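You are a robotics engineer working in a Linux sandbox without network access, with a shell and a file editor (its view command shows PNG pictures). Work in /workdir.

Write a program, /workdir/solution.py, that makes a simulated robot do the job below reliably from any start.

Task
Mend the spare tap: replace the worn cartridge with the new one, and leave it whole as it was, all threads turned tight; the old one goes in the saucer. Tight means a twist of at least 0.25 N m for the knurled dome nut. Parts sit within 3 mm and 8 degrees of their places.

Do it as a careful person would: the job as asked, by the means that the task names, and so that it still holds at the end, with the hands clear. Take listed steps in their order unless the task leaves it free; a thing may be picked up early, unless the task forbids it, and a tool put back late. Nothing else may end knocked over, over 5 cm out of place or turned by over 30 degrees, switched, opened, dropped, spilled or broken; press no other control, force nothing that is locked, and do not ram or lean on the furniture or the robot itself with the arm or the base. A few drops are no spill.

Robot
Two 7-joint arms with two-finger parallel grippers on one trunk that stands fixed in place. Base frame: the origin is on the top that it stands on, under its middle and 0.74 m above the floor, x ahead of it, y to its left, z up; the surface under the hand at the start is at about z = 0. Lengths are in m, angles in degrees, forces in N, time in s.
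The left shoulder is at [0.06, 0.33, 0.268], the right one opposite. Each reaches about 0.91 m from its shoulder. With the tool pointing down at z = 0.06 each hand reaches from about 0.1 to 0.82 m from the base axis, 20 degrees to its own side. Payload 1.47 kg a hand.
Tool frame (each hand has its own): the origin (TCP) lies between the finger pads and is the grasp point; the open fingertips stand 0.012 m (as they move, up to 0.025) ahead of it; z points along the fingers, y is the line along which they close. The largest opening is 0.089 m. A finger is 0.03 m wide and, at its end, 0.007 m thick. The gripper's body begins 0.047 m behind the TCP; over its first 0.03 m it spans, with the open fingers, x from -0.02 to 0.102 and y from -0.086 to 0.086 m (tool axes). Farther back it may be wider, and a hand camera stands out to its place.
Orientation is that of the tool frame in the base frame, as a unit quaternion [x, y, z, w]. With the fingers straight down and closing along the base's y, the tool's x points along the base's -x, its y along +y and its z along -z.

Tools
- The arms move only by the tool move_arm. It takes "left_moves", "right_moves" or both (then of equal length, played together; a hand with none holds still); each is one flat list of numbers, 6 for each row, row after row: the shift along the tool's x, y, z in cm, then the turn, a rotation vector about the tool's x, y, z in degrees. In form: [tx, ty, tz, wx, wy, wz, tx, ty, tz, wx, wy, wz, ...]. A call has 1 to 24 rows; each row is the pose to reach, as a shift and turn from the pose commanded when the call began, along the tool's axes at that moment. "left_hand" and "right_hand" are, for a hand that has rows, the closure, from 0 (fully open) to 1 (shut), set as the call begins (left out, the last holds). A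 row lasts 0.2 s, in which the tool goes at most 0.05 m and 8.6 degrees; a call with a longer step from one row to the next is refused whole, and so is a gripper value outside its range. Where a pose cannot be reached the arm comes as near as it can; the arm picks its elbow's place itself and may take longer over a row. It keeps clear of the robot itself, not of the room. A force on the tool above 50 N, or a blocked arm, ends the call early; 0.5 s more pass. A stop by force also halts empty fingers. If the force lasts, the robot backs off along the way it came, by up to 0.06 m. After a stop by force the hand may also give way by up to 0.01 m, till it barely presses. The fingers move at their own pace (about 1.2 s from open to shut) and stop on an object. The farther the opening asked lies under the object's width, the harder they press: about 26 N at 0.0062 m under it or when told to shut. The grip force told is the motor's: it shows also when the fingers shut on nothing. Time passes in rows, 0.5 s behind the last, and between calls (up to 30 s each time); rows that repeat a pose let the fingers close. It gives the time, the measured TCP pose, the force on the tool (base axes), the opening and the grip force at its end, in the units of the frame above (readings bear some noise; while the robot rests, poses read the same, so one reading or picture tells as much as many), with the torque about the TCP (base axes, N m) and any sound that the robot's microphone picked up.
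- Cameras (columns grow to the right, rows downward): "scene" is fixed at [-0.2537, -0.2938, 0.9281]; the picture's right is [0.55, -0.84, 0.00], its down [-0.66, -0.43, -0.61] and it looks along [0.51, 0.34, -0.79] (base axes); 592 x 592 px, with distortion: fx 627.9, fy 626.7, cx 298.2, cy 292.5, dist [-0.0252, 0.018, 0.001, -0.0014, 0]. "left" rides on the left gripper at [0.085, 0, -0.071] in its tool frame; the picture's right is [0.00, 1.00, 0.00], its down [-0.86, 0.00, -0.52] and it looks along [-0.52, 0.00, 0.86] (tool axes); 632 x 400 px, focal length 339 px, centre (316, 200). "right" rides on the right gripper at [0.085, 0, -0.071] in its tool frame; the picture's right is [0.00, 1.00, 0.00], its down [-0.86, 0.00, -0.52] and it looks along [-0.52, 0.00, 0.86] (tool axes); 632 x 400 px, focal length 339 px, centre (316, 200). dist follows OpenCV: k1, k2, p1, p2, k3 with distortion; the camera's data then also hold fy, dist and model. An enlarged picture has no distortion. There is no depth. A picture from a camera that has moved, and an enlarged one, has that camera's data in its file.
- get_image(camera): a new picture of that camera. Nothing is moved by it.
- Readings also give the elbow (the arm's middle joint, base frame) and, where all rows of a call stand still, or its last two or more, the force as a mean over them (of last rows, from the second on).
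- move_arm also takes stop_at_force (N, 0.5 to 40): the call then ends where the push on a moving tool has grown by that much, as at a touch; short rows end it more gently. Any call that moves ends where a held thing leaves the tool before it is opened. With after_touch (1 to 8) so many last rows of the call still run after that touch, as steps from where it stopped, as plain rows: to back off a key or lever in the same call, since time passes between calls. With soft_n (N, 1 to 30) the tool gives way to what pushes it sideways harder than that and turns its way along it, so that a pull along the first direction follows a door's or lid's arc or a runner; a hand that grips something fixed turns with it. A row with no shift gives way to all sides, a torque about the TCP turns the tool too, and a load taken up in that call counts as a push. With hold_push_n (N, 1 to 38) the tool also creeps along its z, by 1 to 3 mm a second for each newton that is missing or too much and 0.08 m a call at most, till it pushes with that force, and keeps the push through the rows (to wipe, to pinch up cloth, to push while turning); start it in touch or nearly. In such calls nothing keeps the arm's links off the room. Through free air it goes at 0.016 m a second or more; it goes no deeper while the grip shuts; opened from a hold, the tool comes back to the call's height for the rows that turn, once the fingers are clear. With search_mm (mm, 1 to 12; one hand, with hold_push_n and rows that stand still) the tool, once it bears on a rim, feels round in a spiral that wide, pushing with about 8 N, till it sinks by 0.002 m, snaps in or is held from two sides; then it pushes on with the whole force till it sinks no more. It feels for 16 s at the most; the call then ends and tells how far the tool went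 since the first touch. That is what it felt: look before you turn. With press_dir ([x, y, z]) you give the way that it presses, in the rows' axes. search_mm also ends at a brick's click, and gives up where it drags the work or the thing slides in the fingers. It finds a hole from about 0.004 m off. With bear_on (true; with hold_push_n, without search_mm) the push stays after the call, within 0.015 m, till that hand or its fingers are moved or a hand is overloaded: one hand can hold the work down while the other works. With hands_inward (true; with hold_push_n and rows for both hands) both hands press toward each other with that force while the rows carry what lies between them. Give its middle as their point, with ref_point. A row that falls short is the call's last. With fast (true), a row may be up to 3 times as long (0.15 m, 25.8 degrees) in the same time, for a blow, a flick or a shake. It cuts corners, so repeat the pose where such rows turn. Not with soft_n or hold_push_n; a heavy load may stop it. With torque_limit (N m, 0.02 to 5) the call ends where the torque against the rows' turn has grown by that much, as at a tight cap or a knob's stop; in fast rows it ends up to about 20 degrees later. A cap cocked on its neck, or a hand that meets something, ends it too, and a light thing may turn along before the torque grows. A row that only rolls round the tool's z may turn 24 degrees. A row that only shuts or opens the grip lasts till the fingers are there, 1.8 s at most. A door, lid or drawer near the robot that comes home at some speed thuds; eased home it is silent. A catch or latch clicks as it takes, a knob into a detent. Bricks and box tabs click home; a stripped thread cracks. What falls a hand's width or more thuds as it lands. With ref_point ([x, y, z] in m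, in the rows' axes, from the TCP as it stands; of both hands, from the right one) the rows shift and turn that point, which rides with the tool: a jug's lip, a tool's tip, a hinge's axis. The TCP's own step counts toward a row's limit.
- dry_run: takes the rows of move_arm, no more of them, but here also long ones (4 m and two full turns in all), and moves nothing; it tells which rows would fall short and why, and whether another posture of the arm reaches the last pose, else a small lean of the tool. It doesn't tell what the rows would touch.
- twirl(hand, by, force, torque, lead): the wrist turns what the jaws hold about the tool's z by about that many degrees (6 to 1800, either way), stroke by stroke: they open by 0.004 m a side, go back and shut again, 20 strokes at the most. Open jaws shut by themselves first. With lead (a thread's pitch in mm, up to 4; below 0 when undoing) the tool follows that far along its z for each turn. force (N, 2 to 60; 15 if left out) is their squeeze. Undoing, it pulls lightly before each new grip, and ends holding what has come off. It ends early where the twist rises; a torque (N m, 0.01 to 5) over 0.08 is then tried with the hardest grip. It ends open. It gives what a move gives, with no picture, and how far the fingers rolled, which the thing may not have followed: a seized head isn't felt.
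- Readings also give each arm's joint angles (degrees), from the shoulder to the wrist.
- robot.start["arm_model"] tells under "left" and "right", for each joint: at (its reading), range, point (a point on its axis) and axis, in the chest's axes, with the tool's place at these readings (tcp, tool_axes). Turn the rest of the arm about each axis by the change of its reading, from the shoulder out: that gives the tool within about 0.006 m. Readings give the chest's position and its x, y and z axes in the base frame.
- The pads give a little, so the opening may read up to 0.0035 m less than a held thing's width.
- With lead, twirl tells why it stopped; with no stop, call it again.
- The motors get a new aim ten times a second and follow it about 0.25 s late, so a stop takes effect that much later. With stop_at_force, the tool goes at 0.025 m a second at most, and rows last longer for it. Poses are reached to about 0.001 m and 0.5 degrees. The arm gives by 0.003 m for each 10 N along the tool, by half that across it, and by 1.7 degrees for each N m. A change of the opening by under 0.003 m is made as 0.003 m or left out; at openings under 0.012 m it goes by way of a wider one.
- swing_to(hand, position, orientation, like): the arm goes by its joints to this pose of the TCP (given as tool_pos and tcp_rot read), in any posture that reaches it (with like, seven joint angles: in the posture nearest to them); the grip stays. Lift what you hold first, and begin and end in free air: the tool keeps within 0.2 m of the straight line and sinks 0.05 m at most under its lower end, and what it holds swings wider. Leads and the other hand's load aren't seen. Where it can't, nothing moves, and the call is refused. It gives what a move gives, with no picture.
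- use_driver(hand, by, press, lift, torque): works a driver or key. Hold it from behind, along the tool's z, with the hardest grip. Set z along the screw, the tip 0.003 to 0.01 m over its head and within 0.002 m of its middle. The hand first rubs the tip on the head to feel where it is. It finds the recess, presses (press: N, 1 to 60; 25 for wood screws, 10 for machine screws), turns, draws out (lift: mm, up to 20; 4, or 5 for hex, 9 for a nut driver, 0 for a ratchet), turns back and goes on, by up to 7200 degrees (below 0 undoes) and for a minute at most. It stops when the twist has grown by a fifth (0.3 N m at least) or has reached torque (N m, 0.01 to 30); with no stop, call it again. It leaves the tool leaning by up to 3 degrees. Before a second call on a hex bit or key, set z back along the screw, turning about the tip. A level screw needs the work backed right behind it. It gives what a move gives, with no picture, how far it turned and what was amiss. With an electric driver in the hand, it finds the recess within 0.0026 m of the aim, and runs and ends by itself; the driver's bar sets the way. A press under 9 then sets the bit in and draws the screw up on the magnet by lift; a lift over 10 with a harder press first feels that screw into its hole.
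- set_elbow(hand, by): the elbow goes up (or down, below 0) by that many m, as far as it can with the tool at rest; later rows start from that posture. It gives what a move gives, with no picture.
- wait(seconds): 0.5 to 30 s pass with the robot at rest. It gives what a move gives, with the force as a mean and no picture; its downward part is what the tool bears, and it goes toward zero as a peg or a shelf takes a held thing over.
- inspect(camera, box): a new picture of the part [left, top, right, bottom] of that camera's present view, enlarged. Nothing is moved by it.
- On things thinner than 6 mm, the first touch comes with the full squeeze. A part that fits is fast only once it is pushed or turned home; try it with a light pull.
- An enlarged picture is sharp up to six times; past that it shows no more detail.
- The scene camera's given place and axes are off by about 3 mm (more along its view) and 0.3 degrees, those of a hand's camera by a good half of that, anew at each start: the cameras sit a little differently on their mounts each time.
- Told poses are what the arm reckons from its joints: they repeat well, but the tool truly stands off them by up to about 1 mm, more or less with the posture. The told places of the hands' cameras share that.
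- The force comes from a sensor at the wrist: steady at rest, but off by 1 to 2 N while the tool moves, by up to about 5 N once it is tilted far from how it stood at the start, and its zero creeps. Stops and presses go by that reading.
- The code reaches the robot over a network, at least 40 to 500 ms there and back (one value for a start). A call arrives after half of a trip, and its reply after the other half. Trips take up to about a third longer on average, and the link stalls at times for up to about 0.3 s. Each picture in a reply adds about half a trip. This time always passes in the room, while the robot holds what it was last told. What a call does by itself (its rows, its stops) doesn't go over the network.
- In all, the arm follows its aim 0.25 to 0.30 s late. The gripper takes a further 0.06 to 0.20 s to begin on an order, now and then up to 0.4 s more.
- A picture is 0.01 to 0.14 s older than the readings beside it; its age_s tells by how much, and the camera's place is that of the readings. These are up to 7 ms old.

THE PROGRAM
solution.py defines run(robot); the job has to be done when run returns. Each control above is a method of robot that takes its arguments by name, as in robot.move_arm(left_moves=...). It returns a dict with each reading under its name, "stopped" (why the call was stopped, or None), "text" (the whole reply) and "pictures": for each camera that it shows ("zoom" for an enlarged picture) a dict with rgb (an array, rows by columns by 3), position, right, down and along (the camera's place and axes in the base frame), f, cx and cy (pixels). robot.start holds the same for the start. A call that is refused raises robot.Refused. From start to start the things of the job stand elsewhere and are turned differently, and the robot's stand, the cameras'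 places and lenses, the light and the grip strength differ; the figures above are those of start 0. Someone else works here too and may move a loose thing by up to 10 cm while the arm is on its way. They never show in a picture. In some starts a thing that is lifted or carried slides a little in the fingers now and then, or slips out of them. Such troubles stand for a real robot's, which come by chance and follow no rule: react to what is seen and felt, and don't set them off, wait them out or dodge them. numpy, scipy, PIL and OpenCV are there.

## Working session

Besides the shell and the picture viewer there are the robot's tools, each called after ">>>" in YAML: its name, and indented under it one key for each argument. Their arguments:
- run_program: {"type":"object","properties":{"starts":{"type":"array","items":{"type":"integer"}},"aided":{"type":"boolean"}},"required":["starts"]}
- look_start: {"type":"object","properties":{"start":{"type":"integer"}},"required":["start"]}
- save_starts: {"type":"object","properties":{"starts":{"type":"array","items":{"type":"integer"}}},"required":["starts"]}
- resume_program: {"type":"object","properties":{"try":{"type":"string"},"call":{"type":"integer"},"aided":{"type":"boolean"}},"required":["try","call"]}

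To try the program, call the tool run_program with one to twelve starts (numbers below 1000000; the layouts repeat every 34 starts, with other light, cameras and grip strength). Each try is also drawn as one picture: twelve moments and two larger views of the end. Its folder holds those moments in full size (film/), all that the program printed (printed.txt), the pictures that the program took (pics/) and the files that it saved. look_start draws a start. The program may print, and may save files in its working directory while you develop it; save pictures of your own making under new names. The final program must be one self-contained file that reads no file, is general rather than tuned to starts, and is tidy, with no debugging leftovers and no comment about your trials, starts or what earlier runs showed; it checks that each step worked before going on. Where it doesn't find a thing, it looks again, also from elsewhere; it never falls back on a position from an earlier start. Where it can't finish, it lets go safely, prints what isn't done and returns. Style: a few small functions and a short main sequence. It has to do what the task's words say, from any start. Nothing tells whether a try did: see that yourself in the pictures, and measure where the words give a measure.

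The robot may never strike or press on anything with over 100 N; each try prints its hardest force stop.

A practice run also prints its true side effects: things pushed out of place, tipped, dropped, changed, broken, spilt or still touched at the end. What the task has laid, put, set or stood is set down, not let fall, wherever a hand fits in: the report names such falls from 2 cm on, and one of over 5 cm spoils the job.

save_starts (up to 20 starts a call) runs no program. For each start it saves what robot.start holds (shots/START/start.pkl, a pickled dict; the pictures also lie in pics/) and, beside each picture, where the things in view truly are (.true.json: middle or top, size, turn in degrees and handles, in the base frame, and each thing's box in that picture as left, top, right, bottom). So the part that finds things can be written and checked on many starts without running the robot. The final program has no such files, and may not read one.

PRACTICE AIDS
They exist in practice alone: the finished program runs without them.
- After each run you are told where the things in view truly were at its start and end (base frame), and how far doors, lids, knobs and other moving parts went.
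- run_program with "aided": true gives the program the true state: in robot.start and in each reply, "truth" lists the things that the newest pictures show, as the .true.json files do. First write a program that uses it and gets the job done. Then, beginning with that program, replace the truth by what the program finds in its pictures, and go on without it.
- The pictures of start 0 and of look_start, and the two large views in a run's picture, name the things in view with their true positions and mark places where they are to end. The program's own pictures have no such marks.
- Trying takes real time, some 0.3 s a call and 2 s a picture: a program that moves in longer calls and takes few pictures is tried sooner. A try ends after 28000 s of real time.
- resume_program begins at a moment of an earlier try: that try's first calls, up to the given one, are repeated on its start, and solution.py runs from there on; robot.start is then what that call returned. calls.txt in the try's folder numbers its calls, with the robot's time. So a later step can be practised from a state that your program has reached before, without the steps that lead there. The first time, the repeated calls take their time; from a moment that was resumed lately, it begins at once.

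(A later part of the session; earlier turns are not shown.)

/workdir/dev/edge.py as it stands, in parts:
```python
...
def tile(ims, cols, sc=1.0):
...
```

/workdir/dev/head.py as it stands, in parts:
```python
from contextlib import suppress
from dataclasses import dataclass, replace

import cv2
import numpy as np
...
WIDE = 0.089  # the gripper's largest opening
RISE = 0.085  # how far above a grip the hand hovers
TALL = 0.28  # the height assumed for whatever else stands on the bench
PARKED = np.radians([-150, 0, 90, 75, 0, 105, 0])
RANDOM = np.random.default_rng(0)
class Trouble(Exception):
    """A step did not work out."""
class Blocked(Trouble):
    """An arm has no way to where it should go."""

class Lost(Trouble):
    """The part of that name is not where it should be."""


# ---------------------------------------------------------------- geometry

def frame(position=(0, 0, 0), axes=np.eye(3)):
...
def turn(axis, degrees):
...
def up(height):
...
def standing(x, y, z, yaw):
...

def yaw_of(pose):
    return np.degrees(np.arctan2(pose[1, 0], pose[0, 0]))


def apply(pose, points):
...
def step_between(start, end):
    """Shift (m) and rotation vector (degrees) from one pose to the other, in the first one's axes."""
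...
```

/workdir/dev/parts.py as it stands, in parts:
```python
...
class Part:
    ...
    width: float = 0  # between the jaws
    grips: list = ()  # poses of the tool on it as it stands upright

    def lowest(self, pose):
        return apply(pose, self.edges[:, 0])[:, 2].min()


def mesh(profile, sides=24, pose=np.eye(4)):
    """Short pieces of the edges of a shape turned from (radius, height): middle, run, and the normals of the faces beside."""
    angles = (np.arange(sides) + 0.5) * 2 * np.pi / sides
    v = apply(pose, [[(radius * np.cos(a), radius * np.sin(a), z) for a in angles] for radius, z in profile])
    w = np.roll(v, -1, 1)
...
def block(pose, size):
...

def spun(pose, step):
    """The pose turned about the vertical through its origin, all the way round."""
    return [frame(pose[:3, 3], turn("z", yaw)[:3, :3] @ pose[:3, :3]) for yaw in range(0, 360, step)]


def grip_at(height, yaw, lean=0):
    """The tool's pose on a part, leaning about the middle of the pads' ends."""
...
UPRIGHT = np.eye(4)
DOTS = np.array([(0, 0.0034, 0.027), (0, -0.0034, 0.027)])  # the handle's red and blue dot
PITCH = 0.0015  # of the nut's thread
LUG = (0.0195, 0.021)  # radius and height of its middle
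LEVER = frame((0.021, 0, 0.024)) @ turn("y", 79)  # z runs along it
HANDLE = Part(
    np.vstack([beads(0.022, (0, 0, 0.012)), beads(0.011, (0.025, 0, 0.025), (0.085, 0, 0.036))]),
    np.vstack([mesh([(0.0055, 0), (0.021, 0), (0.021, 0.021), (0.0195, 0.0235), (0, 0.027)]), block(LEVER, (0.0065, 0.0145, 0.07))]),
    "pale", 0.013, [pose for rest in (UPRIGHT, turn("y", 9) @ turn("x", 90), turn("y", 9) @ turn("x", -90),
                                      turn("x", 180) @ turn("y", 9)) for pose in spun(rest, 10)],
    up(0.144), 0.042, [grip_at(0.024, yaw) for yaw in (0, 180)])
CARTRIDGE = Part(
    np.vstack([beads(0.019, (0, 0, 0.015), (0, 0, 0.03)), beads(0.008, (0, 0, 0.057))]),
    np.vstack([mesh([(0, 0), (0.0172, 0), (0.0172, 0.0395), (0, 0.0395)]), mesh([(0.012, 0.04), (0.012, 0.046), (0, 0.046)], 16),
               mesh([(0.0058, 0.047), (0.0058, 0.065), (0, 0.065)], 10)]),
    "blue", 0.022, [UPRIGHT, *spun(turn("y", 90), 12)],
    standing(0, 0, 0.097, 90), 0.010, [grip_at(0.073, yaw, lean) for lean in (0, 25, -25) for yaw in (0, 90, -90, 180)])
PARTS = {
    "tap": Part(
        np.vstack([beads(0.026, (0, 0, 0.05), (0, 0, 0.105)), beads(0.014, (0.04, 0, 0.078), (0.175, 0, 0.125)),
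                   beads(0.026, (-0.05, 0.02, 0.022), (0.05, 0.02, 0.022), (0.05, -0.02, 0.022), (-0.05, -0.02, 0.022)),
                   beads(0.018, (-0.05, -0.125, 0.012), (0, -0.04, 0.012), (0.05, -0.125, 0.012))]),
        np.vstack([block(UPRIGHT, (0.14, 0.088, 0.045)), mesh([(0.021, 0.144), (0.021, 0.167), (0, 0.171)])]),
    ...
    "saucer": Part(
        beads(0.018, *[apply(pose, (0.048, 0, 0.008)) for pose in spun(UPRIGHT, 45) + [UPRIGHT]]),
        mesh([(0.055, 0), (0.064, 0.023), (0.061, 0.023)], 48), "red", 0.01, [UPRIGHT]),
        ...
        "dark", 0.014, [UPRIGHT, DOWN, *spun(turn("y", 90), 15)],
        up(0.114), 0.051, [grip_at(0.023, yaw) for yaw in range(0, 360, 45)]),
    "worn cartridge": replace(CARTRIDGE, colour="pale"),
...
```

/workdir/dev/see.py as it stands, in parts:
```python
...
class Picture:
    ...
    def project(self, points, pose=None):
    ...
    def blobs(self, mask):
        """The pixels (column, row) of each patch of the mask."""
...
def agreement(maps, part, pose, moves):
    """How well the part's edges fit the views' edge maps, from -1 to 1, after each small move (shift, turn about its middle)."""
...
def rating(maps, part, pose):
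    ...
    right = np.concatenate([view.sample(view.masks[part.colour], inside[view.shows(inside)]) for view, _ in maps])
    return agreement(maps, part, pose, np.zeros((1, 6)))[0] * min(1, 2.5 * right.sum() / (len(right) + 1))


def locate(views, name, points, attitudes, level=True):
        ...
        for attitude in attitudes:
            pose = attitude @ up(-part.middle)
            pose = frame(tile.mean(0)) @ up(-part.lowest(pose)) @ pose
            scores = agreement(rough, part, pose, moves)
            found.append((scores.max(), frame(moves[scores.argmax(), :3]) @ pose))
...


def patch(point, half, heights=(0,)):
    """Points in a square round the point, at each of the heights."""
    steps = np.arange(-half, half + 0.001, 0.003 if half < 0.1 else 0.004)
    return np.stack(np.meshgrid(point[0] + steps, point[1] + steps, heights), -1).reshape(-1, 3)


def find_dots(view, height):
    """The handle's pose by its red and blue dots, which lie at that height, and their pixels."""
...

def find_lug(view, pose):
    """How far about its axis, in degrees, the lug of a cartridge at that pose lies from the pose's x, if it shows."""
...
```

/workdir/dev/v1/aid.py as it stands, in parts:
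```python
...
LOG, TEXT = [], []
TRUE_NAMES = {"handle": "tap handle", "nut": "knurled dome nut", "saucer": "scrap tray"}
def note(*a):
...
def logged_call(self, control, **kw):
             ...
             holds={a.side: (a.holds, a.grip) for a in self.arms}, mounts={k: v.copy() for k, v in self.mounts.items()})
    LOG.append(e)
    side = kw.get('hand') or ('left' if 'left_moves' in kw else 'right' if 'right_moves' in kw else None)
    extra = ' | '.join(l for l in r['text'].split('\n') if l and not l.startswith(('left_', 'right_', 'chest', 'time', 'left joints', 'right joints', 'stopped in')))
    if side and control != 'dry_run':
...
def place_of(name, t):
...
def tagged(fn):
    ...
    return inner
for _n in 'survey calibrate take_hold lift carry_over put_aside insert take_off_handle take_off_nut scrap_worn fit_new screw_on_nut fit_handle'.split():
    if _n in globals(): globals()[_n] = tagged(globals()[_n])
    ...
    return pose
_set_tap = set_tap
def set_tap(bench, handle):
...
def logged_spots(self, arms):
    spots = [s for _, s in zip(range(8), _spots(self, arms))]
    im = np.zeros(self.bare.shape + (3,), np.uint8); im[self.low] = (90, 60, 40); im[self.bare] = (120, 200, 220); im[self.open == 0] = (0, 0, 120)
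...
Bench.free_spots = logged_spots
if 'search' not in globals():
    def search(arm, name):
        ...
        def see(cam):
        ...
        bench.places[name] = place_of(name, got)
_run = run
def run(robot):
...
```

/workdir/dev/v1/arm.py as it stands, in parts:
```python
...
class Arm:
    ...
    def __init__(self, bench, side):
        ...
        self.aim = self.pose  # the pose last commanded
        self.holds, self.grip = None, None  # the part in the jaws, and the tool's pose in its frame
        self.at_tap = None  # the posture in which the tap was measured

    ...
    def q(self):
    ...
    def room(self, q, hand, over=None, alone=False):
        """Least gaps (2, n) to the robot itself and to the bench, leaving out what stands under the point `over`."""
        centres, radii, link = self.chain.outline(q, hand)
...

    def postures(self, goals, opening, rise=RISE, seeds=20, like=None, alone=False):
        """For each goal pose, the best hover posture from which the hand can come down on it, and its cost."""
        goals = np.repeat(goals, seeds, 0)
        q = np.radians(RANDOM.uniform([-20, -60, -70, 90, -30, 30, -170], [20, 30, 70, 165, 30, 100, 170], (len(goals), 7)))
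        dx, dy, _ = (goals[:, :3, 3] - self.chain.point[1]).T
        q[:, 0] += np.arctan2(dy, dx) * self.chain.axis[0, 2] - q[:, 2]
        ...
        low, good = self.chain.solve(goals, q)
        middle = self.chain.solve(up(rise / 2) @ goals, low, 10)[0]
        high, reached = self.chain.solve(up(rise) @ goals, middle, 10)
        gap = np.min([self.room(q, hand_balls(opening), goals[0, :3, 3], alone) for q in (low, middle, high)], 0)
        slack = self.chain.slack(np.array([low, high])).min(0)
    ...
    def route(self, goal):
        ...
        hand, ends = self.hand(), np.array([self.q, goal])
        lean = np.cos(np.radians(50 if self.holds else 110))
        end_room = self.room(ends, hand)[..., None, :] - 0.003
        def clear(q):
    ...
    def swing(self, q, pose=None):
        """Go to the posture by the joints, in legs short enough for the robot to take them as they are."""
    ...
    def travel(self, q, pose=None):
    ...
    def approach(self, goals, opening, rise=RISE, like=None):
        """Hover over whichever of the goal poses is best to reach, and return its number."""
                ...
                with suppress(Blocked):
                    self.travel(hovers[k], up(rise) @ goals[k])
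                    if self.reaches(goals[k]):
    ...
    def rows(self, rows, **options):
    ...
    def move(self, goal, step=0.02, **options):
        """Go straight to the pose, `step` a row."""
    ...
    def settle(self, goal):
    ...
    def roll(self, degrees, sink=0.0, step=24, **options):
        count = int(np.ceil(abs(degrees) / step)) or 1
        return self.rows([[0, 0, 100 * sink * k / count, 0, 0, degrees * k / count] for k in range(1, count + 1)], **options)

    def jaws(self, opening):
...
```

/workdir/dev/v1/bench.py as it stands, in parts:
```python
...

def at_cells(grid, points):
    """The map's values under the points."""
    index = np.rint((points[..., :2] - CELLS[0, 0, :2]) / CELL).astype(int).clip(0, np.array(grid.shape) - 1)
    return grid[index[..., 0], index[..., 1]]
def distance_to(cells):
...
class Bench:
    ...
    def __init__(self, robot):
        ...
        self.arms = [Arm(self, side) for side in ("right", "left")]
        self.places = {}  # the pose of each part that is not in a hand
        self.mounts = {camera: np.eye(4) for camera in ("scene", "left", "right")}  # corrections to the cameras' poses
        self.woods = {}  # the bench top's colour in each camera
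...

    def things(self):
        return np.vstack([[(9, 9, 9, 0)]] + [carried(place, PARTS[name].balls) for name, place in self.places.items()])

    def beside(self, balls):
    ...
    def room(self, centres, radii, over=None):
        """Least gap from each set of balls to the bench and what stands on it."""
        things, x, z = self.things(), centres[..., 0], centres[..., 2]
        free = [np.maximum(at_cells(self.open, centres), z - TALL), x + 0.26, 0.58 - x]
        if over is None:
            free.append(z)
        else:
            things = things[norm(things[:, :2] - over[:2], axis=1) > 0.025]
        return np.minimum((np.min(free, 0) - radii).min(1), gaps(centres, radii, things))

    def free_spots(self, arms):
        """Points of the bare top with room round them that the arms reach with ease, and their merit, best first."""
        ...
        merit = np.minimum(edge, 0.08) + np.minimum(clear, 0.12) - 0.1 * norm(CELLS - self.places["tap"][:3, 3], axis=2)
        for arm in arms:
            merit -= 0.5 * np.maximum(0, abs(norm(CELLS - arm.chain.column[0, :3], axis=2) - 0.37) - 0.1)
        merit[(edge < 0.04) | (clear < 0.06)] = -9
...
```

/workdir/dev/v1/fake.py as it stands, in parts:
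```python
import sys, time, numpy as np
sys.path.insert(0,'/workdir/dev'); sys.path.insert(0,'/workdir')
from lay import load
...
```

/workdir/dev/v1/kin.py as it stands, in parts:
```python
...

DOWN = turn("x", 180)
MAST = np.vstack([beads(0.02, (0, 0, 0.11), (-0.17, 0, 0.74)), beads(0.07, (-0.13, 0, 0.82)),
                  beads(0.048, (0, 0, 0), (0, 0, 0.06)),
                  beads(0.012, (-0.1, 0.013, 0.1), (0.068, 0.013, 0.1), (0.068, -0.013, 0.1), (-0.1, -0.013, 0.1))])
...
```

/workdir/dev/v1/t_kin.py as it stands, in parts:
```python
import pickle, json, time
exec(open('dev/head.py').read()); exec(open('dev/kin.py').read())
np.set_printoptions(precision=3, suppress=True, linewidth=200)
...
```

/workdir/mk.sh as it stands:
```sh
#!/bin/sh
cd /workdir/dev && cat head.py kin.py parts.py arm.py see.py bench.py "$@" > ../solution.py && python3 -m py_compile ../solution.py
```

```bash
cd /workdir && python3 - <<'E'
import re
def sub(path, *pairs):
    s=open(path).read()
    for a,b in pairs:
        assert s.count(a)==1,(path,a,s.count(a))
        s=s.replace(a,b)
    open(path,'w').write(s)
sub('dev/head.py',
('''class Lost(Trouble):
    """The part of that name is not where it should be."""


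''',''),
('''def yaw_of(pose):''','''def spun(pose, step=45):
    """The pose turned about the vertical through its origin, all the way round."""
    return [frame(pose[:3, 3], turn("z", yaw)[:3, :3] @ pose[:3, :3]) for yaw in range(0, 360, step)]


def tilt_of(pose):
    return np.degrees(np.arccos(np.clip(pose[2, 2], -1, 1)))


def yaw_of(pose):'''),
("RISE = 0.085  # how far above a grip the hand hovers","RISE = 0.085  # how far back from a grip the hand hovers\nPLAY = 0.018  # how much wider than a part the jaws open"))
sub('dev/parts.py',
('''def spun(pose, step):
    """The pose turned about the vertical through its origin, all the way round."""
    return [frame(pose[:3, 3], turn("z", yaw)[:3, :3] @ pose[:3, :3]) for yaw in range(0, 360, step)]


''',''),
('''    grips: list = ()  # poses of the tool on it as it stands upright

    def lowest(self, pose):
        return apply(pose, self.edges[:, 0])[:, 2].min()
''','''    grips: list = ()  # poses of the tool on it as it stands upright
    holds: list = ()  # where else it can be held: the width, and a pose whose y the jaws close along

    def foot(self, pose):
        """The point under its middle, as high as its lowest point."""
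        return np.r_[apply(pose, (0, 0, self.middle))[:2], apply(pose, self.edges[:, 0])[:, 2].min()]

    def set_on(self, point, attitude):
        return frame(point - self.foot(attitude)) @ attitude
'''),
("block(LEVER, (0.0065, 0.0145, 0.07))]),","block(LEVER, (0.0065, 0.0145, 0.07)) * [[1], [0.5], [1], [1]]]),"),
("[grip_at(0.024, yaw) for yaw in (0, 180)])","[grip_at(0.024, yaw) for yaw in (0, 180)],\n    [(0.042, pose) for pose in spun(up(0.011), 180)] + [(0.006, LEVER @ up(0.025) @ turn(\"z\", yaw)) for yaw in (90, -90)])"),
("for yaw in (0, 90, -90, 180)])","for yaw in (0, 90, -90, 180)],\n    [(0.0355, pose) for pose in spun(up(0.028))])"),
("for yaw in range(0, 360, 45)]),","for yaw in range(0, 360, 45)], [(0.051, pose) for pose in spun(up(0.012))]),"),
("spun(UPRIGHT, 45) + [UPRIGHT]","spun(UPRIGHT) + [UPRIGHT]"))
sub('dev/see.py',
('''            pose = attitude @ up(-part.middle)
            pose = frame(tile.mean(0)) @ up(-part.lowest(pose)) @ pose
''','''            pose = part.set_on(tile.mean(0), attitude)
'''),
('''    return agreement(maps, part, pose, np.zeros((1, 6)))[0] * min(1, 2.5 * right.sum() / (len(right) + 1))''',
'''    return agreement(maps, part, pose, np.zeros((1, 6)))[0] * min(1, 2.5 * right.sum() / (len(right) + 1))'''),
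('''def patch(point, half, heights=(0,)):
    """Points in a square round the point, at each of the heights."""
    steps = np.arange(-half, half + 0.001, 0.003 if half < 0.1 else 0.004)
    return np.stack(np.meshgrid(point[0] + steps, point[1] + steps, heights), -1).reshape(-1, 3)''',
'''def patch(point, half, heights=(0,)):
    """Points in a square round the point, raised by each of the heights."""
    steps = np.arange(-half, half + 0.001, 0.003 if half < 0.1 else 0.004)
    return point + np.stack(np.meshgrid(steps, steps, heights), -1).reshape(-1, 3)'''))
sub('dev/arm.py',
("""        self.holds, self.grip = None, None  # the part in the jaws, and the tool's pose in its frame
""","""        self.holds, self.grip, self.width = None, None, None  # the part in the jaws, the tool's pose on it, its width there
"""),
('''leaving out what stands under the point `over`."""''','''leaving out what is to be gripped at the point `over`."""'''),
("q = np.radians(RANDOM.uniform([-20, -60, -70, 90, -30, 30, -170], [20, 30, 70, 165, 30, 100, 170], (len(goals), 7)))\n        dx, dy, _ = (goals[:, :3, 3] - self.chain.point[1]).T",
 "q = np.radians(RANDOM.uniform([-20, -60, -70, 90, -40, 30, -170], [20, 30, 70, 165, 40, 110, 170], (len(goals), 7)))\n        dx, dy, _ = ((goals @ up(-0.25))[:, :3, 3] - self.chain.point[1]).T"),
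("solve(up(rise / 2) @ goals, low, 10)","solve(goals @ up(-rise / 2), low, 10)"),
("solve(up(rise) @ goals, middle, 10)","solve(goals @ up(-rise), middle, 10)"),
("hand_balls(opening), goals[0, :3, 3], alone)","hand_balls(opening), goals[0, :3, 3] if rise else None, alone)"),
("lean = np.cos(np.radians(50 if self.holds else 110))","lean = min(0.65, -self.chain.poses(ends)[:, 2, 2].max() - 0.15) if self.holds else -0.35"),
("self.travel(hovers[k], up(rise) @ goals[k])","self.travel(hovers[k], goals[k] @ up(-rise))"),
("        return self.rows([[0, 0, 100 * sink","        return self.rows([[0, 0, 100 * sink"))
sub('dev/bench.py',
("""        self.places = {}  # the pose of each part that is not in a hand
""","""        self.main = None  # the arm that works at the tap
        self.places = {}  # the pose of each part that is not in a hand
        self.lost = {}  # for each part that has to be looked for, the point where it was last
        self.wanted = None  # the part that a hand is reaching for
"""),
('''    def things(self):
        return np.vstack([[(9, 9, 9, 0)]] + [carried(place, PARTS[name].balls) for name, place in self.places.items()])
''','''    def lose(self, name):
        self.lost[name] = PARTS[name].foot(self.places.pop(name))
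        return Trouble(f"the {name} is not where it should be")

    def things(self, without=None):
        balls = [carried(place, PARTS[name].balls) for name, place in self.places.items() if name != without]
        return np.vstack([(9, 9, 9, 0), *balls])
'''),
('''        things, x, z = self.things(), centres[..., 0], centres[..., 2]
        free = [np.maximum(at_cells(self.open, centres), z - TALL), x + 0.26, 0.58 - x]
        if over is None:
            free.append(z)
        else:
            things = things[norm(things[:, :2] - over[:2], axis=1) > 0.025]
''','''        things, x, z = self.things(), centres[..., 0], centres[..., 2]
        free = [np.maximum(at_cells(self.open, centres), z - TALL), x + 0.26, 0.58 - x, z]
        if over is not None:
            free[-1] = z + (radii < 0.02)
            things = self.things(self.wanted)
            things = things[(norm(things[:, :2] - over[:2], axis=1) > 0.035) | (over[2] < 0.11)]
'''),
("        for arm in arms:\n            merit -=","        merit += 0.3 * np.minimum(CELLS[..., 0], 0.15)\n        for arm in arms:\n            merit -="))
E
cat > dev/look.py <<'E'
# ---------------------------------------------------------------- looking round

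def seat_of(bench, name):
    return bench.places["tap"] @ PARTS[name].seat


def set_tap(bench, handle):
    bench.places["tap"] = handle @ inv(HANDLE.seat)
    for name in ("handle", "nut", "worn cartridge"):
        bench.places[name] = seat_of(bench, name)


def best_arm(bench, cost):
    """The arm that does a thing most easily, the one at the tap by choice; the other one is parked."""
    arm, other = sorted(bench.arms, key=lambda arm: min(cost(arm), 99) + 10 * (arm is not bench.main))
    if norm(other.pose[:3, 3] - other.chain.poses(PARKED[None])[0, :3, 3]) > 0.02:
        other.travel(PARKED)
    return arm


def measure(bench, camera, view, name, place):
    """The part's pose by an enlarged picture, if the view shows it about there and lying the same way."""
    part = PARTS[name]
    for half in (0.012, 0.12):
        rough = locate([view], name, patch(part.foot(place), half), [place])[0][1]
        if rough is None:
            continue
        close = bench.zoom(camera, view, apply(rough, (0, 0, part.middle)), abs(part.edges[:, 0, :2]).max() + 0.025)
        score, pose = locate([close], name, patch(part.foot(rough), 0.006), [rough])[0]
        if score < 0.42:
            continue
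        if name == "handle":
            return pose
        pose = frame(pose[:3, 3], place[:3, :3])
        if name != "new cartridge" or tilt_of(pose) > 1:
            return pose
        lug = find_lug([close], pose)
        return lug if lug is not None else pose if norm(pose[:2, 3] - place[:2, 3]) < 0.005 else None
    return None


def spot_tap(bench, views):
    """The tap's pose by its bracket and the dots on its handle."""
    for _, pose in locate(list(views.values()), "tap", AREA, PARTS["tap"].rests)[:3]:
        for camera in views if pose is not None else ():
            dots = apply(pose @ HANDLE.seat, DOTS).mean(0)
            handle = find_dots(bench.zoom(camera, views[camera], dots, 0.03), dots[2])[0]
            if handle is not None:
                return handle @ inv(HANDLE.seat)
    return None


def survey(bench):
    """Map the bench and find the tap, the saucer and the new cartridge, from further places if need be."""
    wanted = ("tap", "saucer", "new cartridge")
    for x, y in ((0.2, 0.18), (0.27, 0.42), (0.12, 0.12)):
        for arm in sorted(bench.arms, key=lambda arm: abs(arm.pose[1, 3])):
            arm.jaws(0.015)
            with suppress(Trouble):
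                arm.approach([standing(x, y if arm.side == "left" else -y, 0.52, 180) @ DOWN @ inv(CAMERA)], 0.015, rise=0)
        views = {camera: bench.picture(camera) for camera in ("left", "right", "scene")}
        for view in views.values():
            bench.map_from(view)
        for name in set(wanted) - set(bench.places):
            score, pose = (1, spot_tap(bench, views)) if name == "tap" else locate(list(views.values()), name, AREA, [UPRIGHT])[0]
            if pose is not None and score > 0.33:
                bench.places[name] = pose
        if len(bench.places) == len(wanted):
            set_tap(bench, seat_of(bench, "handle"))
            return bench.chart()
    raise Trouble("not found: " + ", ".join(set(wanted) - set(bench.places)))


def calibrate(arm):
    """Look at the handle's dots with the wrist rolled several ways: this tells how the camera sits, and where the tap is."""
    bench, handle = arm.bench, arm.bench.places["handle"]
    arm.jaws(0.065)
    bench.wanted = "handle"
    arm.approach([handle @ grip for grip in HANDLE.grips], 0.065)
    arm.at_tap, hover, sights = arm.q, arm.aim, []
    for roll in (*np.linspace(*arm.free_roll(0.065), 3), None):
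        if roll is None:
            arm.swing(arm.at_tap, hover)
            arm.move(up(-0.055) @ hover, stop_at_force=8)
        else:
            arm.swing(arm.rolled(arm.at_tap, roll), hover @ turn("z", roll))
        close = bench.zoom(arm.side, bench.picture(arm.side), apply(handle, DOTS).mean(0), 0.015)
        pixels = find_dots(close, apply(handle, DOTS)[0, 2])[1]
        if pixels is not None:
            sights.append((close, pixels))
    arm.move(hover)
    if len(sights) < 2:
        raise Trouble("the handle's dots were not seen")

    def poses(v):
        return frame(v[:3], Rot.from_rotvec(v[3:6]).as_matrix()), handle @ standing(*v[6:])

    def errors(v):
        mount, place = poses(v)
        off = [(view.project(apply(place, DOTS), view.told @ mount) - pixels) / view.scale(place[:3, 3]) for view, pixels in sights]
        return np.r_[np.ravel(off) / 0.0001, v / [0.002, 0.002, 0.002, 0.003, 0.003, 0.003, 1, 1, 0.0007, 99]]

    bench.mounts[arm.side], handle = poses(least_squares(errors, np.zeros(10), x_scale="jac").x)
    set_tap(bench, handle)


def look_round(bench, point, distance, radius=None):
    """Views of a point from three sides, enlarged to that radius if one is given."""
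    sides = [[standing(*point, yaw + off) @ DOWN @ turn("y", -lean) @ up(-distance - back) @ inv(CAMERA)
              for off in (-35, 0, 35) for lean, back in ((31, 0), (31, 0.1), (15, 0.05))] for yaw in (60, 180, 300)]
    arm = best_arm(bench, lambda arm: sum(min(arm.postures(goals, WIDE, 0, 6, alone=True)[1].min(), 25) for goals in sides))
    arm.jaws(WIDE)
    views = []
    for goals in sides:
        with suppress(Blocked):
            arm.approach(goals, WIDE, rise=0)
            view = bench.picture(arm.side)
            views.append(bench.zoom(arm.side, view, point, radius) if radius else view)
    return views


def likely_points(bench, name):
    """Where a lost part may be: where it was last, then wherever something looks like it from afar."""
    last, tap = bench.lost[name], bench.places["tap"][:3, 3]
    yield last
    for middle in (last * (1, 1, 0), tap + (0, 0.25, 0), tap - (0, 0.25, 0)):
        views = look_round(bench, np.r_[np.clip(middle[0], 0.12, 0.3), middle[1:]], 0.5) + [bench.picture("scene")]
        points = bench.resting(patch(middle, 0.3))
        seen = []
        for score, pose in locate(views, name, points, PARTS[name].rests):
            if score > 0.2 and len(seen) < 3 and all(norm(pose[:3, 3] - other) > 0.05 for other in seen):
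                seen.append(pose[:3, 3])
                yield PARTS[name].foot(pose)
        yield tap + (0, 0, 0.2)


def examine(bench, name, point):
    """The part's pose if it lies near the point, on the bench or on top of the tap, and how sure that is."""
    part, tap = PARTS[name], bench.places["tap"][:3, 3]
    if point[2] > 0.08 and norm(point[:2] - tap[:2]) < 0.06 and part.seat is not None:
        views = look_round(bench, tap + (0, 0, 0.14), 0.25, 0.06 + 0.03 * (name == "handle"))
        tilts = range(15, 50 if name == "handle" else 180, 15)
        attitudes = [UPRIGHT, DOWN] + [pose for tilt in tilts for pose in spun(turn("y", tilt), int(16 / np.sin(np.radians(tilt))))]
        if name == "handle":
            attitudes = [pose @ turn("z", yaw) for pose in attitudes[::2] for yaw in range(0, 360, 12)]
        points = patch(tap, 0.021, part.seat[2, 3] + np.arange(-0.004, 0.045, 0.007))
    else:
        views = look_round(bench, point * (1, 1, 0) + (0, 0, 0.02), 0.31, 0.09)
        points, attitudes = bench.resting(patch(point, 0.065)), part.rests
    score, pose = locate(views, name, points, attitudes, level=False)[0] if len(views) > 1 else (0, None)
    if score < 0.42:
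        return 0, None
    if tilt_of(pose) > 8:
        return score, pose if name == "handle" else pose @ turn("z", np.degrees(np.arctan2(pose[2, 1], pose[2, 0])))
    pose = standing(*pose[:2, 3], pose[2, 3] * (pose[2, 3] > 0.008), yaw_of(pose))
    if name not in ("handle", "saucer") and norm(pose[:3, 3] - seat_of(bench, name)[:3, 3]) < 0.007:
        return score, seat_of(bench, name)
    lug = find_lug(views, pose) if name == "new cartridge" else None
    return score, pose if lug is None else lug


def search(bench, name):
    """Find a lost part: take a clear sight of it at once, a doubtful one only when a few more places show none better."""
    best = 0, None
    for count, point in enumerate(likely_points(bench, name)):
        best = max(best, examine(bench, name, point), key=lambda found: found[0])
        if best[0] > 0.58 or best[0] and count >= 3:
            break
    if best[1] is None:
        raise Trouble(f"the {name} is nowhere to be seen")
    bench.places[name] = best[1]
    del bench.lost[name]


E
cat > dev/job.py <<'E'
# ---------------------------------------------------------------- handling

def on_tap(place):
    return place[2, 3] > 0.085


def effort(arm, grips, width, places):
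    """For each grip, the cost of the best posture at one of the places."""
    goals = [place @ grip for grip in grips for place in places]
    return arm.postures(goals, width + PLAY, seeds=12, alone=True)[1].reshape(len(grips), -1).min(1)


def hand_height(pose, opening):
    balls = carried(pose, hand_balls(opening))
    return (balls[:, 2] - balls[:, 3]).min()


def ways_down(name, grip, width):
    """Attitudes in which a part so held can be set down with the hand clear, and their cost; the most upright come first."""
    part, ways = PARTS[name], []
    for axis, lean in [("y", lean) for lean in range(-35, 80, 5)] + [("x", lean) for lean in range(-60, 70, 10)]:
        pose = part.set_on(np.zeros(3), DOWN @ turn(axis, lean) @ inv(grip))
        if hand_height(pose @ grip, width) > 0 and apply(pose, (0, 0, part.middle))[2] < 0.04:
            ways.append((tilt_of(pose) + 0.4 * abs(lean), pose))
    return sorted(ways, key=lambda way: way[0])


def rough_grips(name, place):
    """Grips on a part however it lies, with the jaws closing about level; and its width between them."""
    slopes = [abs((place @ hold)[2, 1]) + 0.2 * (width < 0.01) for width, hold in PARTS[name].holds]
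    chosen = [hold for hold, slope in zip(PARTS[name].holds, slopes) if slope < min(slopes) + 0.15]
    width, grips = chosen[0][0], []
    for hold in (hold for size, hold in chosen if size == width):
        down = np.degrees(np.arctan2(*-(place @ hold)[2, [0, 2]]))
        for lean in range(-30, 70, 15):
            depths = [hold @ turn("y", down + lean) @ up(-depth) for depth in (0.008, 0.012, 0.016)]
            floor = min(PARTS[name].foot(place)[2], 0.126 if on_tap(place) else 1)
            grips += [grip for grip in depths if hand_height(place @ grip, width) > floor + 0.001][:1]
    return grips, width


def grip_costs(arm, name, rough, targets=None):
    """The grips on the part, their width, and what each costs here and at one of the targets, or in standing the part up."""
    part, place = PARTS[name], arm.bench.places[name]
    grips, width = rough_grips(name, place) if rough else (part.grips, part.width)
    if not grips:
        raise Blocked(f"there is no grip on the {name}")
    arm.bench.wanted = name
    costs = effort(arm, grips, width, [place])
    if targets:
        costs += np.minimum(effort(arm, grips, width, targets), 50)
    elif rough:
        costs += [0.3 * min([200] + [cost for cost, _ in ways_down(name, grip, width)]) for grip in grips]
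    return grips, width, costs + rough * RANDOM.uniform(0, 3, len(grips))


def take_hold(arm, name, rough=False, targets=None):
    """Hover over the part, see where it is now, and shut the jaws on it."""
    bench = arm.bench
    for _ in range(5):
        place = planned = bench.places[name]
        grips, width, costs = grip_costs(arm, name, rough, targets)
        grips = [grip for grip, cost in zip(grips, costs) if cost <= costs.min() + 1.5]
        arm.jaws(width + PLAY)
        grip = grips[arm.approach([place @ grip for grip in grips], width + PLAY, like=arm.at_tap if on_tap(place) else None)]
        if not on_tap(place):
            place = measure(bench, arm.side, bench.picture(arm.side), name, place)
            if place is None:
                raise bench.lose(name)
            bench.places[name] = place
        shift, spin = step_between(planned, place)
        if norm(shift) < 0.012 and norm(spin) < 15:
            break
    else:
        raise Trouble(f"the {name} was never found twice in one place")
    goal = place @ grip
    arm.move(goal @ up(-0.05), stop_at_force=12 if rough else None)
    if arm.move(goal, stop_at_force=8)["stopped"] and norm(arm.pose[:3, 3] - goal[:3, 3]) > 0.005 * rough:
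        raise bench.lose(name)
    arm.jaws(0)
    arm.holds, arm.grip, arm.width = name, inv(bench.places.pop(name)) @ arm.pose, width
    check_hold(arm)


def release(arm):
    """Note that the part has left the hand, about where the hand is; its name."""
    name, arm.holds = arm.holds, None
    arm.bench.places[name] = arm.pose @ inv(arm.grip)
    return name


def check_hold(arm):
    if abs(arm["opening"] - arm.width) > 0.0035:
        raise arm.bench.lose(release(arm))


def lift(arm):
    """Draw the part up, straight and slowly at first."""
    start = arm.pose
    stopped = arm.move(up(0.033) @ start, step=0.004, stop_at_force=20)["stopped"]
    check_hold(arm)
    if stopped:
        name = arm.holds
        let_go(arm, start @ inv(arm.grip))
        raise Trouble(f"the {name} does not come up")
    arm.move(up(0.03) @ start @ up(0.03 - RISE))
    check_hold(arm)


def carry_over(arm, places, like=None):
    """Bring the held part over one of the places, and return that one."""
    try:
        return places[arm.approach([place @ arm.grip for place in places], arm.width + PLAY, like=like)]
    finally:
        check_hold(arm)


def feel_down(arm, place, start):
    """Lower the held part toward the place till it touches; how far above the place it then is."""
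    goal = place @ arm.grip
    touched = (arm.move(up(start) @ goal, stop_at_force=6)["stopped"]
               or arm.move(up(-0.008) @ goal, step=0.0015, stop_at_force=3)["stopped"])
    check_hold(arm)
    return arm.pose[2, 3] - goal[2, 3] if touched else -np.inf


def let_go(arm, place):
    arm.bench.places[release(arm)] = place
    arm.jaws(arm.width + PLAY)
    arm.move(arm.pose @ up(-RISE))


def set_down(arm, place):
    """Lower the part that hovers over the place, and let go if it meets the surface there."""
    if not -0.02 < feel_down(arm, place, 0.008) < 0.025:
        arm.move(place @ arm.grip @ up(-RISE))
        return False
    let_go(arm, place)
    return True


def put_aside(arm):
    """Set the held part on a free spot of the bench, as upright as the grip allows."""
    bench, name = arm.bench, arm.holds
    spots = list(islice(bench.free_spots({arm, bench.main}), 12))
    for _, attitude in ways_down(name, arm.grip, arm.width)[:20:2]:
        choices = [([frame(spot) @ turn("z", yaw) @ attitude for yaw in range(0, 360, 30)], merit) for spot, merit in spots]
        costs = [effort(arm, [arm.grip], arm.width, places)[0] - 40 * merit for places, merit in choices]
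        for k in np.argsort(costs)[:min(3, np.isfinite(costs).sum())]:
            with suppress(Blocked):
                if set_down(arm, carry_over(arm, choices[k][0])):
                    if tilt_of(attitude) > 3:
                        bench.lose(name)
                        search(bench, name)
                    else:
                        bench.places[name] = standing(*bench.places[name][:2, 3], 0, yaw_of(bench.places[name]))
                    return
    raise Trouble(f"there is no free spot for the {name}")


def move_aside(bench, name):
    """Take the part, however it lies and with whichever arm, to a free spot."""
    arm = best_arm(bench, lambda arm: grip_costs(arm, name, True)[2].min())
    take_hold(arm, name, rough=True)
    lift(arm)
    put_aside(arm)


def fetch(arm, name, targets=None):
    """Take the part up by its proper grip; if it has fallen over or stands awkwardly, stand it on a free spot first."""
    for _ in range(5):
        if tilt_of(arm.bench.places[name]) < 1:
            with suppress(Blocked):
                take_hold(best_arm(arm.bench, lambda arm: 0), name, targets=targets)
                return lift(arm)
        move_aside(arm.bench, name)
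    raise Trouble(f"the {name} cannot be stood up")


def insert(arm, mouth, within):
    """Lower the held part into its seat and let go; where it catches on the mouth, feel round for the way in."""
    seat = carry_over(arm, [seat_of(arm.bench, arm.holds)], arm.at_tap)
    height = feel_down(arm, seat, mouth + 0.012)
    if height > within:
        arm.rows([[0.0] * 6] * 3, hold_push_n=10, search_mm=4, press_dir=(-arm.pose[2, :3]).tolist())
        height = arm.pose[2, 3] - (seat @ arm.grip)[2, 3]
    if not -0.004 < height < within:
        lift(arm)
        raise Trouble(f"the {arm.holds} does not go in")
    let_go(arm, seat)


def press_on(arm, top, force):
    """Press with shut fingers on what stands on the tap; how far above `top` they met it, and whether it snapped."""
    goal = standing(*arm.bench.places["tap"][:2, 3], top + 0.025, yaw_of(arm.aim)) @ DOWN
    arm.jaws(0)
    arm.move(up(0.03) @ goal)
    arm.move(up(-0.004) @ goal, step=0.002, stop_at_force=4)
    met = arm.pose[2, 3] - goal[2, 3]
    reply = arm.rows([[0.0] * 6] * 8, hold_push_n=force)
    arm.move(up(0.06) @ goal)
    return met, "snap" in reply["text"]


def feel_axis(arm):
    """Jaws that are shut on the nut draw the tool onto the tap's axis, along the line on which they close."""
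    tap, across = arm.bench.places["tap"], arm.pose[:2, 1]
    tap[:2, 3] += 0.5 * across * (across @ (arm.pose[:2, 3] - tap[:2, 3]))


def wind_back(arm, way, height):
    """Open, roll back, and shut on the nut again at that height; how far the hand can then roll that way."""
    opening = arm.width + 0.014
    arm.jaws(opening)
    low, high = arm.free_roll(opening)
    arm.roll(high if way < 0 else low)
    arm.settle(standing(*arm.bench.places["tap"][:2, 3], height, yaw_of(arm.aim)) @ DOWN)
    arm.jaws(0)
    check_hold(arm)
    feel_axis(arm)
    return way * (high - low)


def comes_off(arm):
    """Try the nut with a light pull."""
    start, before = arm.aim, arm["wrist_force"][2]
    arm.move(up(0.004) @ start, step=0.002)
    if arm["wrist_force"][2] > before - 5:
        return True
    arm.move(start)
    return False


def unscrew(arm, turns):
    """Undo the gripped nut by at least so many turns and till it comes off, and lift it."""
    height, done = arm.aim[2, 3], 0
    while done < turns or not comes_off(arm):
        if done > 8:
            raise Trouble("the nut does not come undone")
        stroke = wind_back(arm, -1, height + PITCH * done)
        arm.roll(stroke, sink=PITCH * stroke / 360)
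        feel_axis(arm)
        done -= stroke / 360
    lift(arm)


def screw_down(arm, height):
    """Turn the gripped nut down till it resists; the number of turns."""
    done = 0
    while done < 8:
        stroke = wind_back(arm, 1, height + PITCH * max(0, 3 - done))
        before = arm.q[6]
        stopped = arm.roll(stroke, hold_push_n=4, torque_limit=0.2)["stopped"]
        done += abs(arm.q[6] - before) / (2 * np.pi)
        if stopped:
            return done
    raise Trouble("the nut does not take on the thread")


# ---------------------------------------------------------------- the steps

def find_the_things(bench):
    bench.places.clear()
    survey(bench)

    def cost(arm):
        nut, new = (grip_costs(arm, name, False)[2].min() for name in ("nut", "new cartridge"))
        return 2 * nut + min(new, 15) + min(effort(arm, CARTRIDGE.grips, 0.01, spun(bench.places["saucer"], 90)).min(), 6)

    bench.main = None
    bench.main = best_arm(bench, cost)
    calibrate(bench.main)


def take_off_the_handle(bench):
    if on_tap(bench.places["handle"]):
        fetch(bench.main, "handle")
        put_aside(bench.main)


def take_off_the_nut(bench):
    if tilt_of(bench.places["nut"]) > 1 and on_tap(bench.places["nut"]):
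        move_aside(bench, "nut")
    elif on_tap(bench.places["nut"]):
        take_hold(best_arm(bench, lambda arm: 0), "nut")
        unscrew(bench.main, 2.5 * (bench.tries == 0))
        put_aside(bench.main)


def put_the_worn_cartridge_in_the_saucer(bench):
    name = "worn cartridge"
    rough = norm(bench.places[name][:3, 3] - seat_of(bench, name)[:3, 3]) > 0.007
    attitude = frame(axes=bench.places[name][:3, :3]) if tilt_of(bench.places[name]) < 45 else None
    if rough and on_tap(bench.places[name]) and tilt_of(bench.places[name]) > 1:
        move_aside(bench, name)

    def in_saucer(attitude):
        return [CARTRIDGE.set_on(bench.places["saucer"][:3, 3] + (0, 0, 0.004), pose) for pose in spun(attitude)]

    attitude = bench.places[name]
    arm = best_arm(bench, lambda arm: grip_costs(arm, name, rough, in_saucer(attitude))[2].min())
    take_hold(arm, name, rough, in_saucer(attitude))
    lift(arm)
    for _ in range(4):
        planned, place = bench.places["saucer"], carry_over(arm, in_saucer(attitude))
        seen = measure(bench, arm.side, bench.picture(arm.side), "saucer", planned)
        if seen is None:
            raise bench.lose("saucer")
        bench.places["saucer"] = seen
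        if norm(seen[:2, 3] - planned[:2, 3]) < 0.012 and set_down(arm, place):
            return
    raise Trouble("the worn cartridge could not be set in the saucer")


def fit_the_new_cartridge(bench):
    arm, name = bench.main, "new cartridge"
    if not bench.tries:
        bench.lose(name)
        search(bench, name)
    fetch(arm, name, [seat_of(bench, name)])
    insert(arm, 0.029, 0.009)
    met = press_on(arm, 0.162, 8)[0]
    note('   top', met)
    if not -0.0035 < met < 0.002:
        raise bench.lose(name)


def screw_the_nut_on_tight(bench):
    arm, seat = bench.main, seat_of(bench, "nut")
    if norm(bench.places["nut"][:3, 3] - seat[:3, 3]) < 0.007:
        take_hold(best_arm(bench, lambda arm: 0), "nut")
        unscrew(arm, 0)
    else:
        fetch(arm, "nut")
    seat = carry_over(arm, spun(seat), arm.at_tap)
    if not 0 < feel_down(arm, seat, 0.035) < 0.016:
        raise Trouble("the nut does not sit on the thread")
    turns = screw_down(arm, (seat @ arm.grip)[2, 3])
    note('   turns', turns)
    if turns < 2.2:
        unscrew(arm, turns)
        raise Trouble("the nut stuck early")
    for _ in range(10):
        if arm["torque"][2] > 0.36:
            return let_go(arm, seat)
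        arm.roll(2.5, step=1)
    raise Trouble("the nut does not come tight")


def press_the_handle_on(bench):
    arm = bench.main
    fetch(arm, "handle", [seat_of(bench, "handle")])
    insert(arm, 0.018, 0.011)
    top = press_on(arm, 0.171, 26)
    note('   top', top)
    if not top[1] and not press_on(arm, 0.171, 34)[1]:
        raise bench.lose("handle")


def clear_hands(bench):
    """Leave both hands empty and in free air."""
    for arm in bench.arms:
        if arm.holds:
            lift(arm)
            put_aside(arm)
        elif arm.pose[2, 3] < 0.22:
            arm.jaws(max(arm["opening"] + 0.012, 0.03))
            arm.move(arm.pose @ up(-0.06), stop_at_force=15)


def attempt(step, bench):
    """Do the step; after any trouble clear the hands, find what is lost, and try again."""
    for bench.tries in range(7):
        try:
            if bench.tries:
                clear_hands(bench)
            for name in list(bench.lost):
                search(bench, name)
            step(bench)
            return True
        except Trouble as trouble:
            print(f"{step.__name__}: {trouble}")
    return False


def run(robot):
    bench = Bench(robot)
    steps = [find_the_things, take_off_the_handle, take_off_the_nut, put_the_worn_cartridge_in_the_saucer,
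             fit_the_new_cartridge, screw_the_nut_on_tight, press_the_handle_on]
    while steps and attempt(steps[0], bench):
        steps.pop(0)
    with suppress(Trouble):
        clear_hands(bench)
    print("Not done: " + ", ".join(step.__name__.replace("_", " ") for step in steps) if steps else "The tap is mended.")
E
python3 - <<'E'
def sub(path, *pairs):
    s=open(path).read()
    for a,b in pairs:
        assert s.count(a)==1,(path,a,s.count(a))
        s=s.replace(a,b)
    open(path,'w').write(s)
import os; os.chdir('/workdir')
sub('dev/head.py',("from dataclasses import dataclass, replace\n","from dataclasses import dataclass, replace\nfrom itertools import islice\n"))
sub('dev/kin.py',('DOWN = turn("x", 180)\n','DOWN = turn("x", 180)\nCAMERA = frame((0.085, 0, -0.071)) @ turn("y", -31)  # in the tool frame; z is its line of sight\n'))
s=open('dev/see.py').read(); s=s[:s.index('def find_lug')]+'''def find_lug(views, pose):
    """The pose of an upright cartridge turned so that its x points along the lug, if a view shows that."""
    yaws, found = np.arange(-180, 180, 2), []
    ring = apply(pose, LUG[0] * np.c_[np.cos(np.radians(yaws)), np.sin(np.radians(yaws)), 0 * yaws] + (0, 0, LUG[1]))
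    for view in views:
        scale = view.scale(pose[:3, 3])
        for pixels in view.blobs(view.masks["red"]):
            off, area = norm(view.project(ring) - pixels.mean(0), axis=1) / scale, len(pixels) / scale ** 2
            if off.min() < 0.004 and 3e-6 < area < 1e-4:
                found.append((area, yaws[off.argmin()]))
    return pose @ turn("z", max(found)[1]) if found else None


'''
open('dev/see.py','w').write(s)
sub('dev/bench.py',
("\n\ndef at_cells","AREA = patch(np.array([0.2, 0.05, 0]), 0.55)\nAREA = AREA[abs(AREA[:, 0] - 0.2) < 0.3]  # where the things of the job may stand\n\n\ndef at_cells"),
("        self.main = None","        self.tries = 0  # how often the present step has failed\n        self.main = None"),
("    def free_spots(",'''    def resting(self, points):
        """Those of the points where a part may have come to rest, set on the top or on the tap's bracket."""
        on_bracket = (abs(apply(inv(self.places["tap"]), points)[:, :2]) < (0.07, 0.044)).all(1)
        points = np.c_[points[:, :2], 0.045 * on_bracket]
        things = self.things()
        return points[(gaps(points[:, None] + (0, 0, 0.02), 0, things) > 0) & (at_cells(distance_to(self.low), points) < 0.06)]

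    def free_spots('''))
s=open('dev/aid.py').read()
a=s.index("for _n in 'survey"); b=s.index("_set_tap = set_tap")
s=s[:a]+'''for _n in 'survey calibrate take_hold lift carry_over put_aside insert move_aside fetch unscrew screw_down press_on search examine clear_hands find_the_things take_off_the_handle take_off_the_nut put_the_worn_cartridge_in_the_saucer fit_the_new_cartridge screw_the_nut_on_tight press_the_handle_on'.split():
    if _n in globals(): globals()[_n] = tagged(globals()[_n])
SEEN = {}
CENTRE = {'nut': (0, 0, .0145), 'handle': (.035, 0, .021), 'worn cartridge': (0, 0, .0325), 'new cartridge': (0.0015, 0, .0325), 'saucer': (0, 0, .012)}
def compare(name, pose):
    t = SEEN.get(TRUE_NAMES.get(name, name))
    if pose is None: return 'None true %s' % (t and (t.get('centre') or t.get('top'), t.get('tilt')),)
    out = '%s tilt %.0f yaw %.0f' % (pose[:3, 3].round(3), tilt_of(pose), yaw_of(pose))
    if t: out += ' err %s true tilt %s yaw %.0f' % (((apply(pose, CENTRE[name]) - (t.get('centre') or t['top'])) * 1000).round(1), t.get('tilt'), (yaw_of(place_of(name, t))))
    return out
_measure = measure
def measure(bench, camera, view, name, place):
    pose = _measure(bench, camera, view, name, place); note('   measured', name, compare(name, pose)); return pose
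_examine = examine
def examine(bench, name, point):
    t = time.process_time(); s, pose = _examine(bench, name, point); note('   examined', name, point.round(2), '%.2f' % s, compare(name, pose), '%.0f s' % (time.process_time() - t)); return s, pose
_locate = locate
def locate(views, name, *a, **k):
    r = _locate(views, name, *a, **k); note('     locate', name, len(views), ' '.join('%.2f@%.2f,%.2f/%.0f' % (s, p[0, 3], p[1, 3], tilt_of(p)) for s, p in r[:4] if p is not None)); return r
'''+s[b:]
a=s.index("if 'search' not in globals()"); b=s.index("_run = run")
s=s[:a]+s[b:]
s=s.replace("    LOG.append(e)\n","    LOG.append(e)\n    SEEN.update({t['name']: t for t in r.get('truth') or []})\n")
s=s.replace("zip(range(8), _spots","zip(range(12), _spots")
open('dev/aid.py','w').write(s)
sub('mk.sh',("bench.py","bench.py look.py"))
E
./mk.sh job.py aid.py; cat dev/fake.py dev/t_post.py
```

```text
import sys, time, numpy as np
sys.path.insert(0,'/workdir/dev'); sys.path.insert(0,'/workdir')
from lay import load
import solution as S
from scipy.spatial.transform import Rotation as Rot
class Fake:
    class Refused(Exception): pass
    def __init__(s,n):
        s.start,T=load(n); s.start['truth']=list(T.values()); s.st=dict(s.start); s.t=0; s.swings=0
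        s.ch={h:S.Chain(s.start['arm_model'][h],np.array(s.start['chest position'])) for h in ('left','right')}
    def put(s,h,q):
        P=s.ch[h].poses(q[None])[0]
        s.st[h+'_joint angles']=np.degrees(q); s.st[h+'_tool_pos']=P[:3,3]; s.st[h+'_tcp_rot']=Rot.from_matrix(P[:3,:3]).as_quat()
    def rep(s,**k): return {**s.st,'text':'ok','stopped':None,'pictures':{},'time_s':s.t,**k}
    def swing_to(s,hand,position,orientation,like):
        s.t+=1+abs(np.array(like)-s.st[hand+'_joint angles']).max()/45; s.swings+=1
        s.put(hand,np.radians(like)); return s.rep()
    def dry_run(s,**k): return s.rep()
    def move_arm(s,**k):
        for h in ('left','right'):
            if h+'_moves' in k:
                q=np.radians([s.st[h+'_joint angles']]); P=s.ch[h].poses(q)[0]
                for r in np.reshape(k[h+'_moves'],(-1,6)):
                    if not r[:5].any(): 
                        q0=np.radians([s.st[h+'_joint angles']]); q=q0+np.radians(r[5])*np.eye(7)[6]*np.sign(s.ch[h].axis[6]@s.ch[h].tool[:3,2])
                    else: q,ok=s.ch[h].solve(P@S.frame(r[:3]/100,Rot.from_rotvec(r[3:],degrees=True).as_matrix()),q,8)
                    s.t+=0.2
                s.put(h,q[0]); s.t+=0.6
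            if h+'_hand' in k: s.st[h+'_opening']=0.089*(1-k[h+'_hand'])
        return s.rep()
    def get_image(s,camera): return s.rep(pictures={camera:s.start['pictures'][camera]})
    def inspect(s,camera,box): return s.rep(pictures={'zoom':s.start['pictures'][camera]})
if __name__=='__main__':
    import os; os.makedirs('/tmp/fake',exist_ok=True); os.chdir('/tmp/fake')
    for n in map(int,sys.argv[1:]):
        f=Fake(n); print('--',n,end=' '); S.run(f); print('   swings',f.swings,[t for t in S.TEXT if t.startswith(('left','right'))])
import sys; sys.path.insert(0,'/workdir/dev')
from fake import *
np.set_printoptions(precision=2,suppress=True,linewidth=200)
def setup(n):
    f=Fake(n); b=S.Bench(f); T={t['name']:t for t in f.start['truth']}
    for name in ('handle','new cartridge'):
        p=S.true_place(b,name)
        if p is not None: b.places[name]=p
    s=T.get('scrap tray') or T.get('saucer')
    b.places['saucer']=S.place_of('saucer',s) if s else S.standing(0.19,T['knurled dome nut']['centre'][1]-0.29,0,0)
    S.set_tap(b,b.places['handle'])
    leaf=S.CELLS[...,0]<-0.1
    if 'leaflet' in T:
        t=T['leaflet']; local=S.apply(S.inv(S.standing(*t['centre'],t['yaw'])),S.CELLS)
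        leaf=(abs(local[...,0])<t['size'][0]/2)&(abs(local[...,1])<t['size'][1]/2)
    b.open=S.distance_to(leaf)
    return f,b
if __name__=='__main__':
  for n in map(int,sys.argv[1:]):
    f,b=setup(n); t=time.time()
    if 'new cartridge' not in b.places: continue
    arm=S.choose_arm(b); print(n,arm.side,'%.1fs'%(time.time()-t),end=' ')
    for a in b.arms:
        print('|',a.side[0],'nut %.1f'%S.effort(a,'nut',[b.places['nut']]).min(),end=' ')
        for name,t in (('new cartridge',[S.seat_of(b,'new cartridge')]),('worn cartridge',S.turned(b.places['saucer']))):
            c=S.effort(a,name,[b.places[name]]); d=S.effort(a,name,t); k=(c+d).argmin(); print(name[:4],'g%d %.1f+%.1f'%(k,c[k],d[k]),end=' ')
    print()
```

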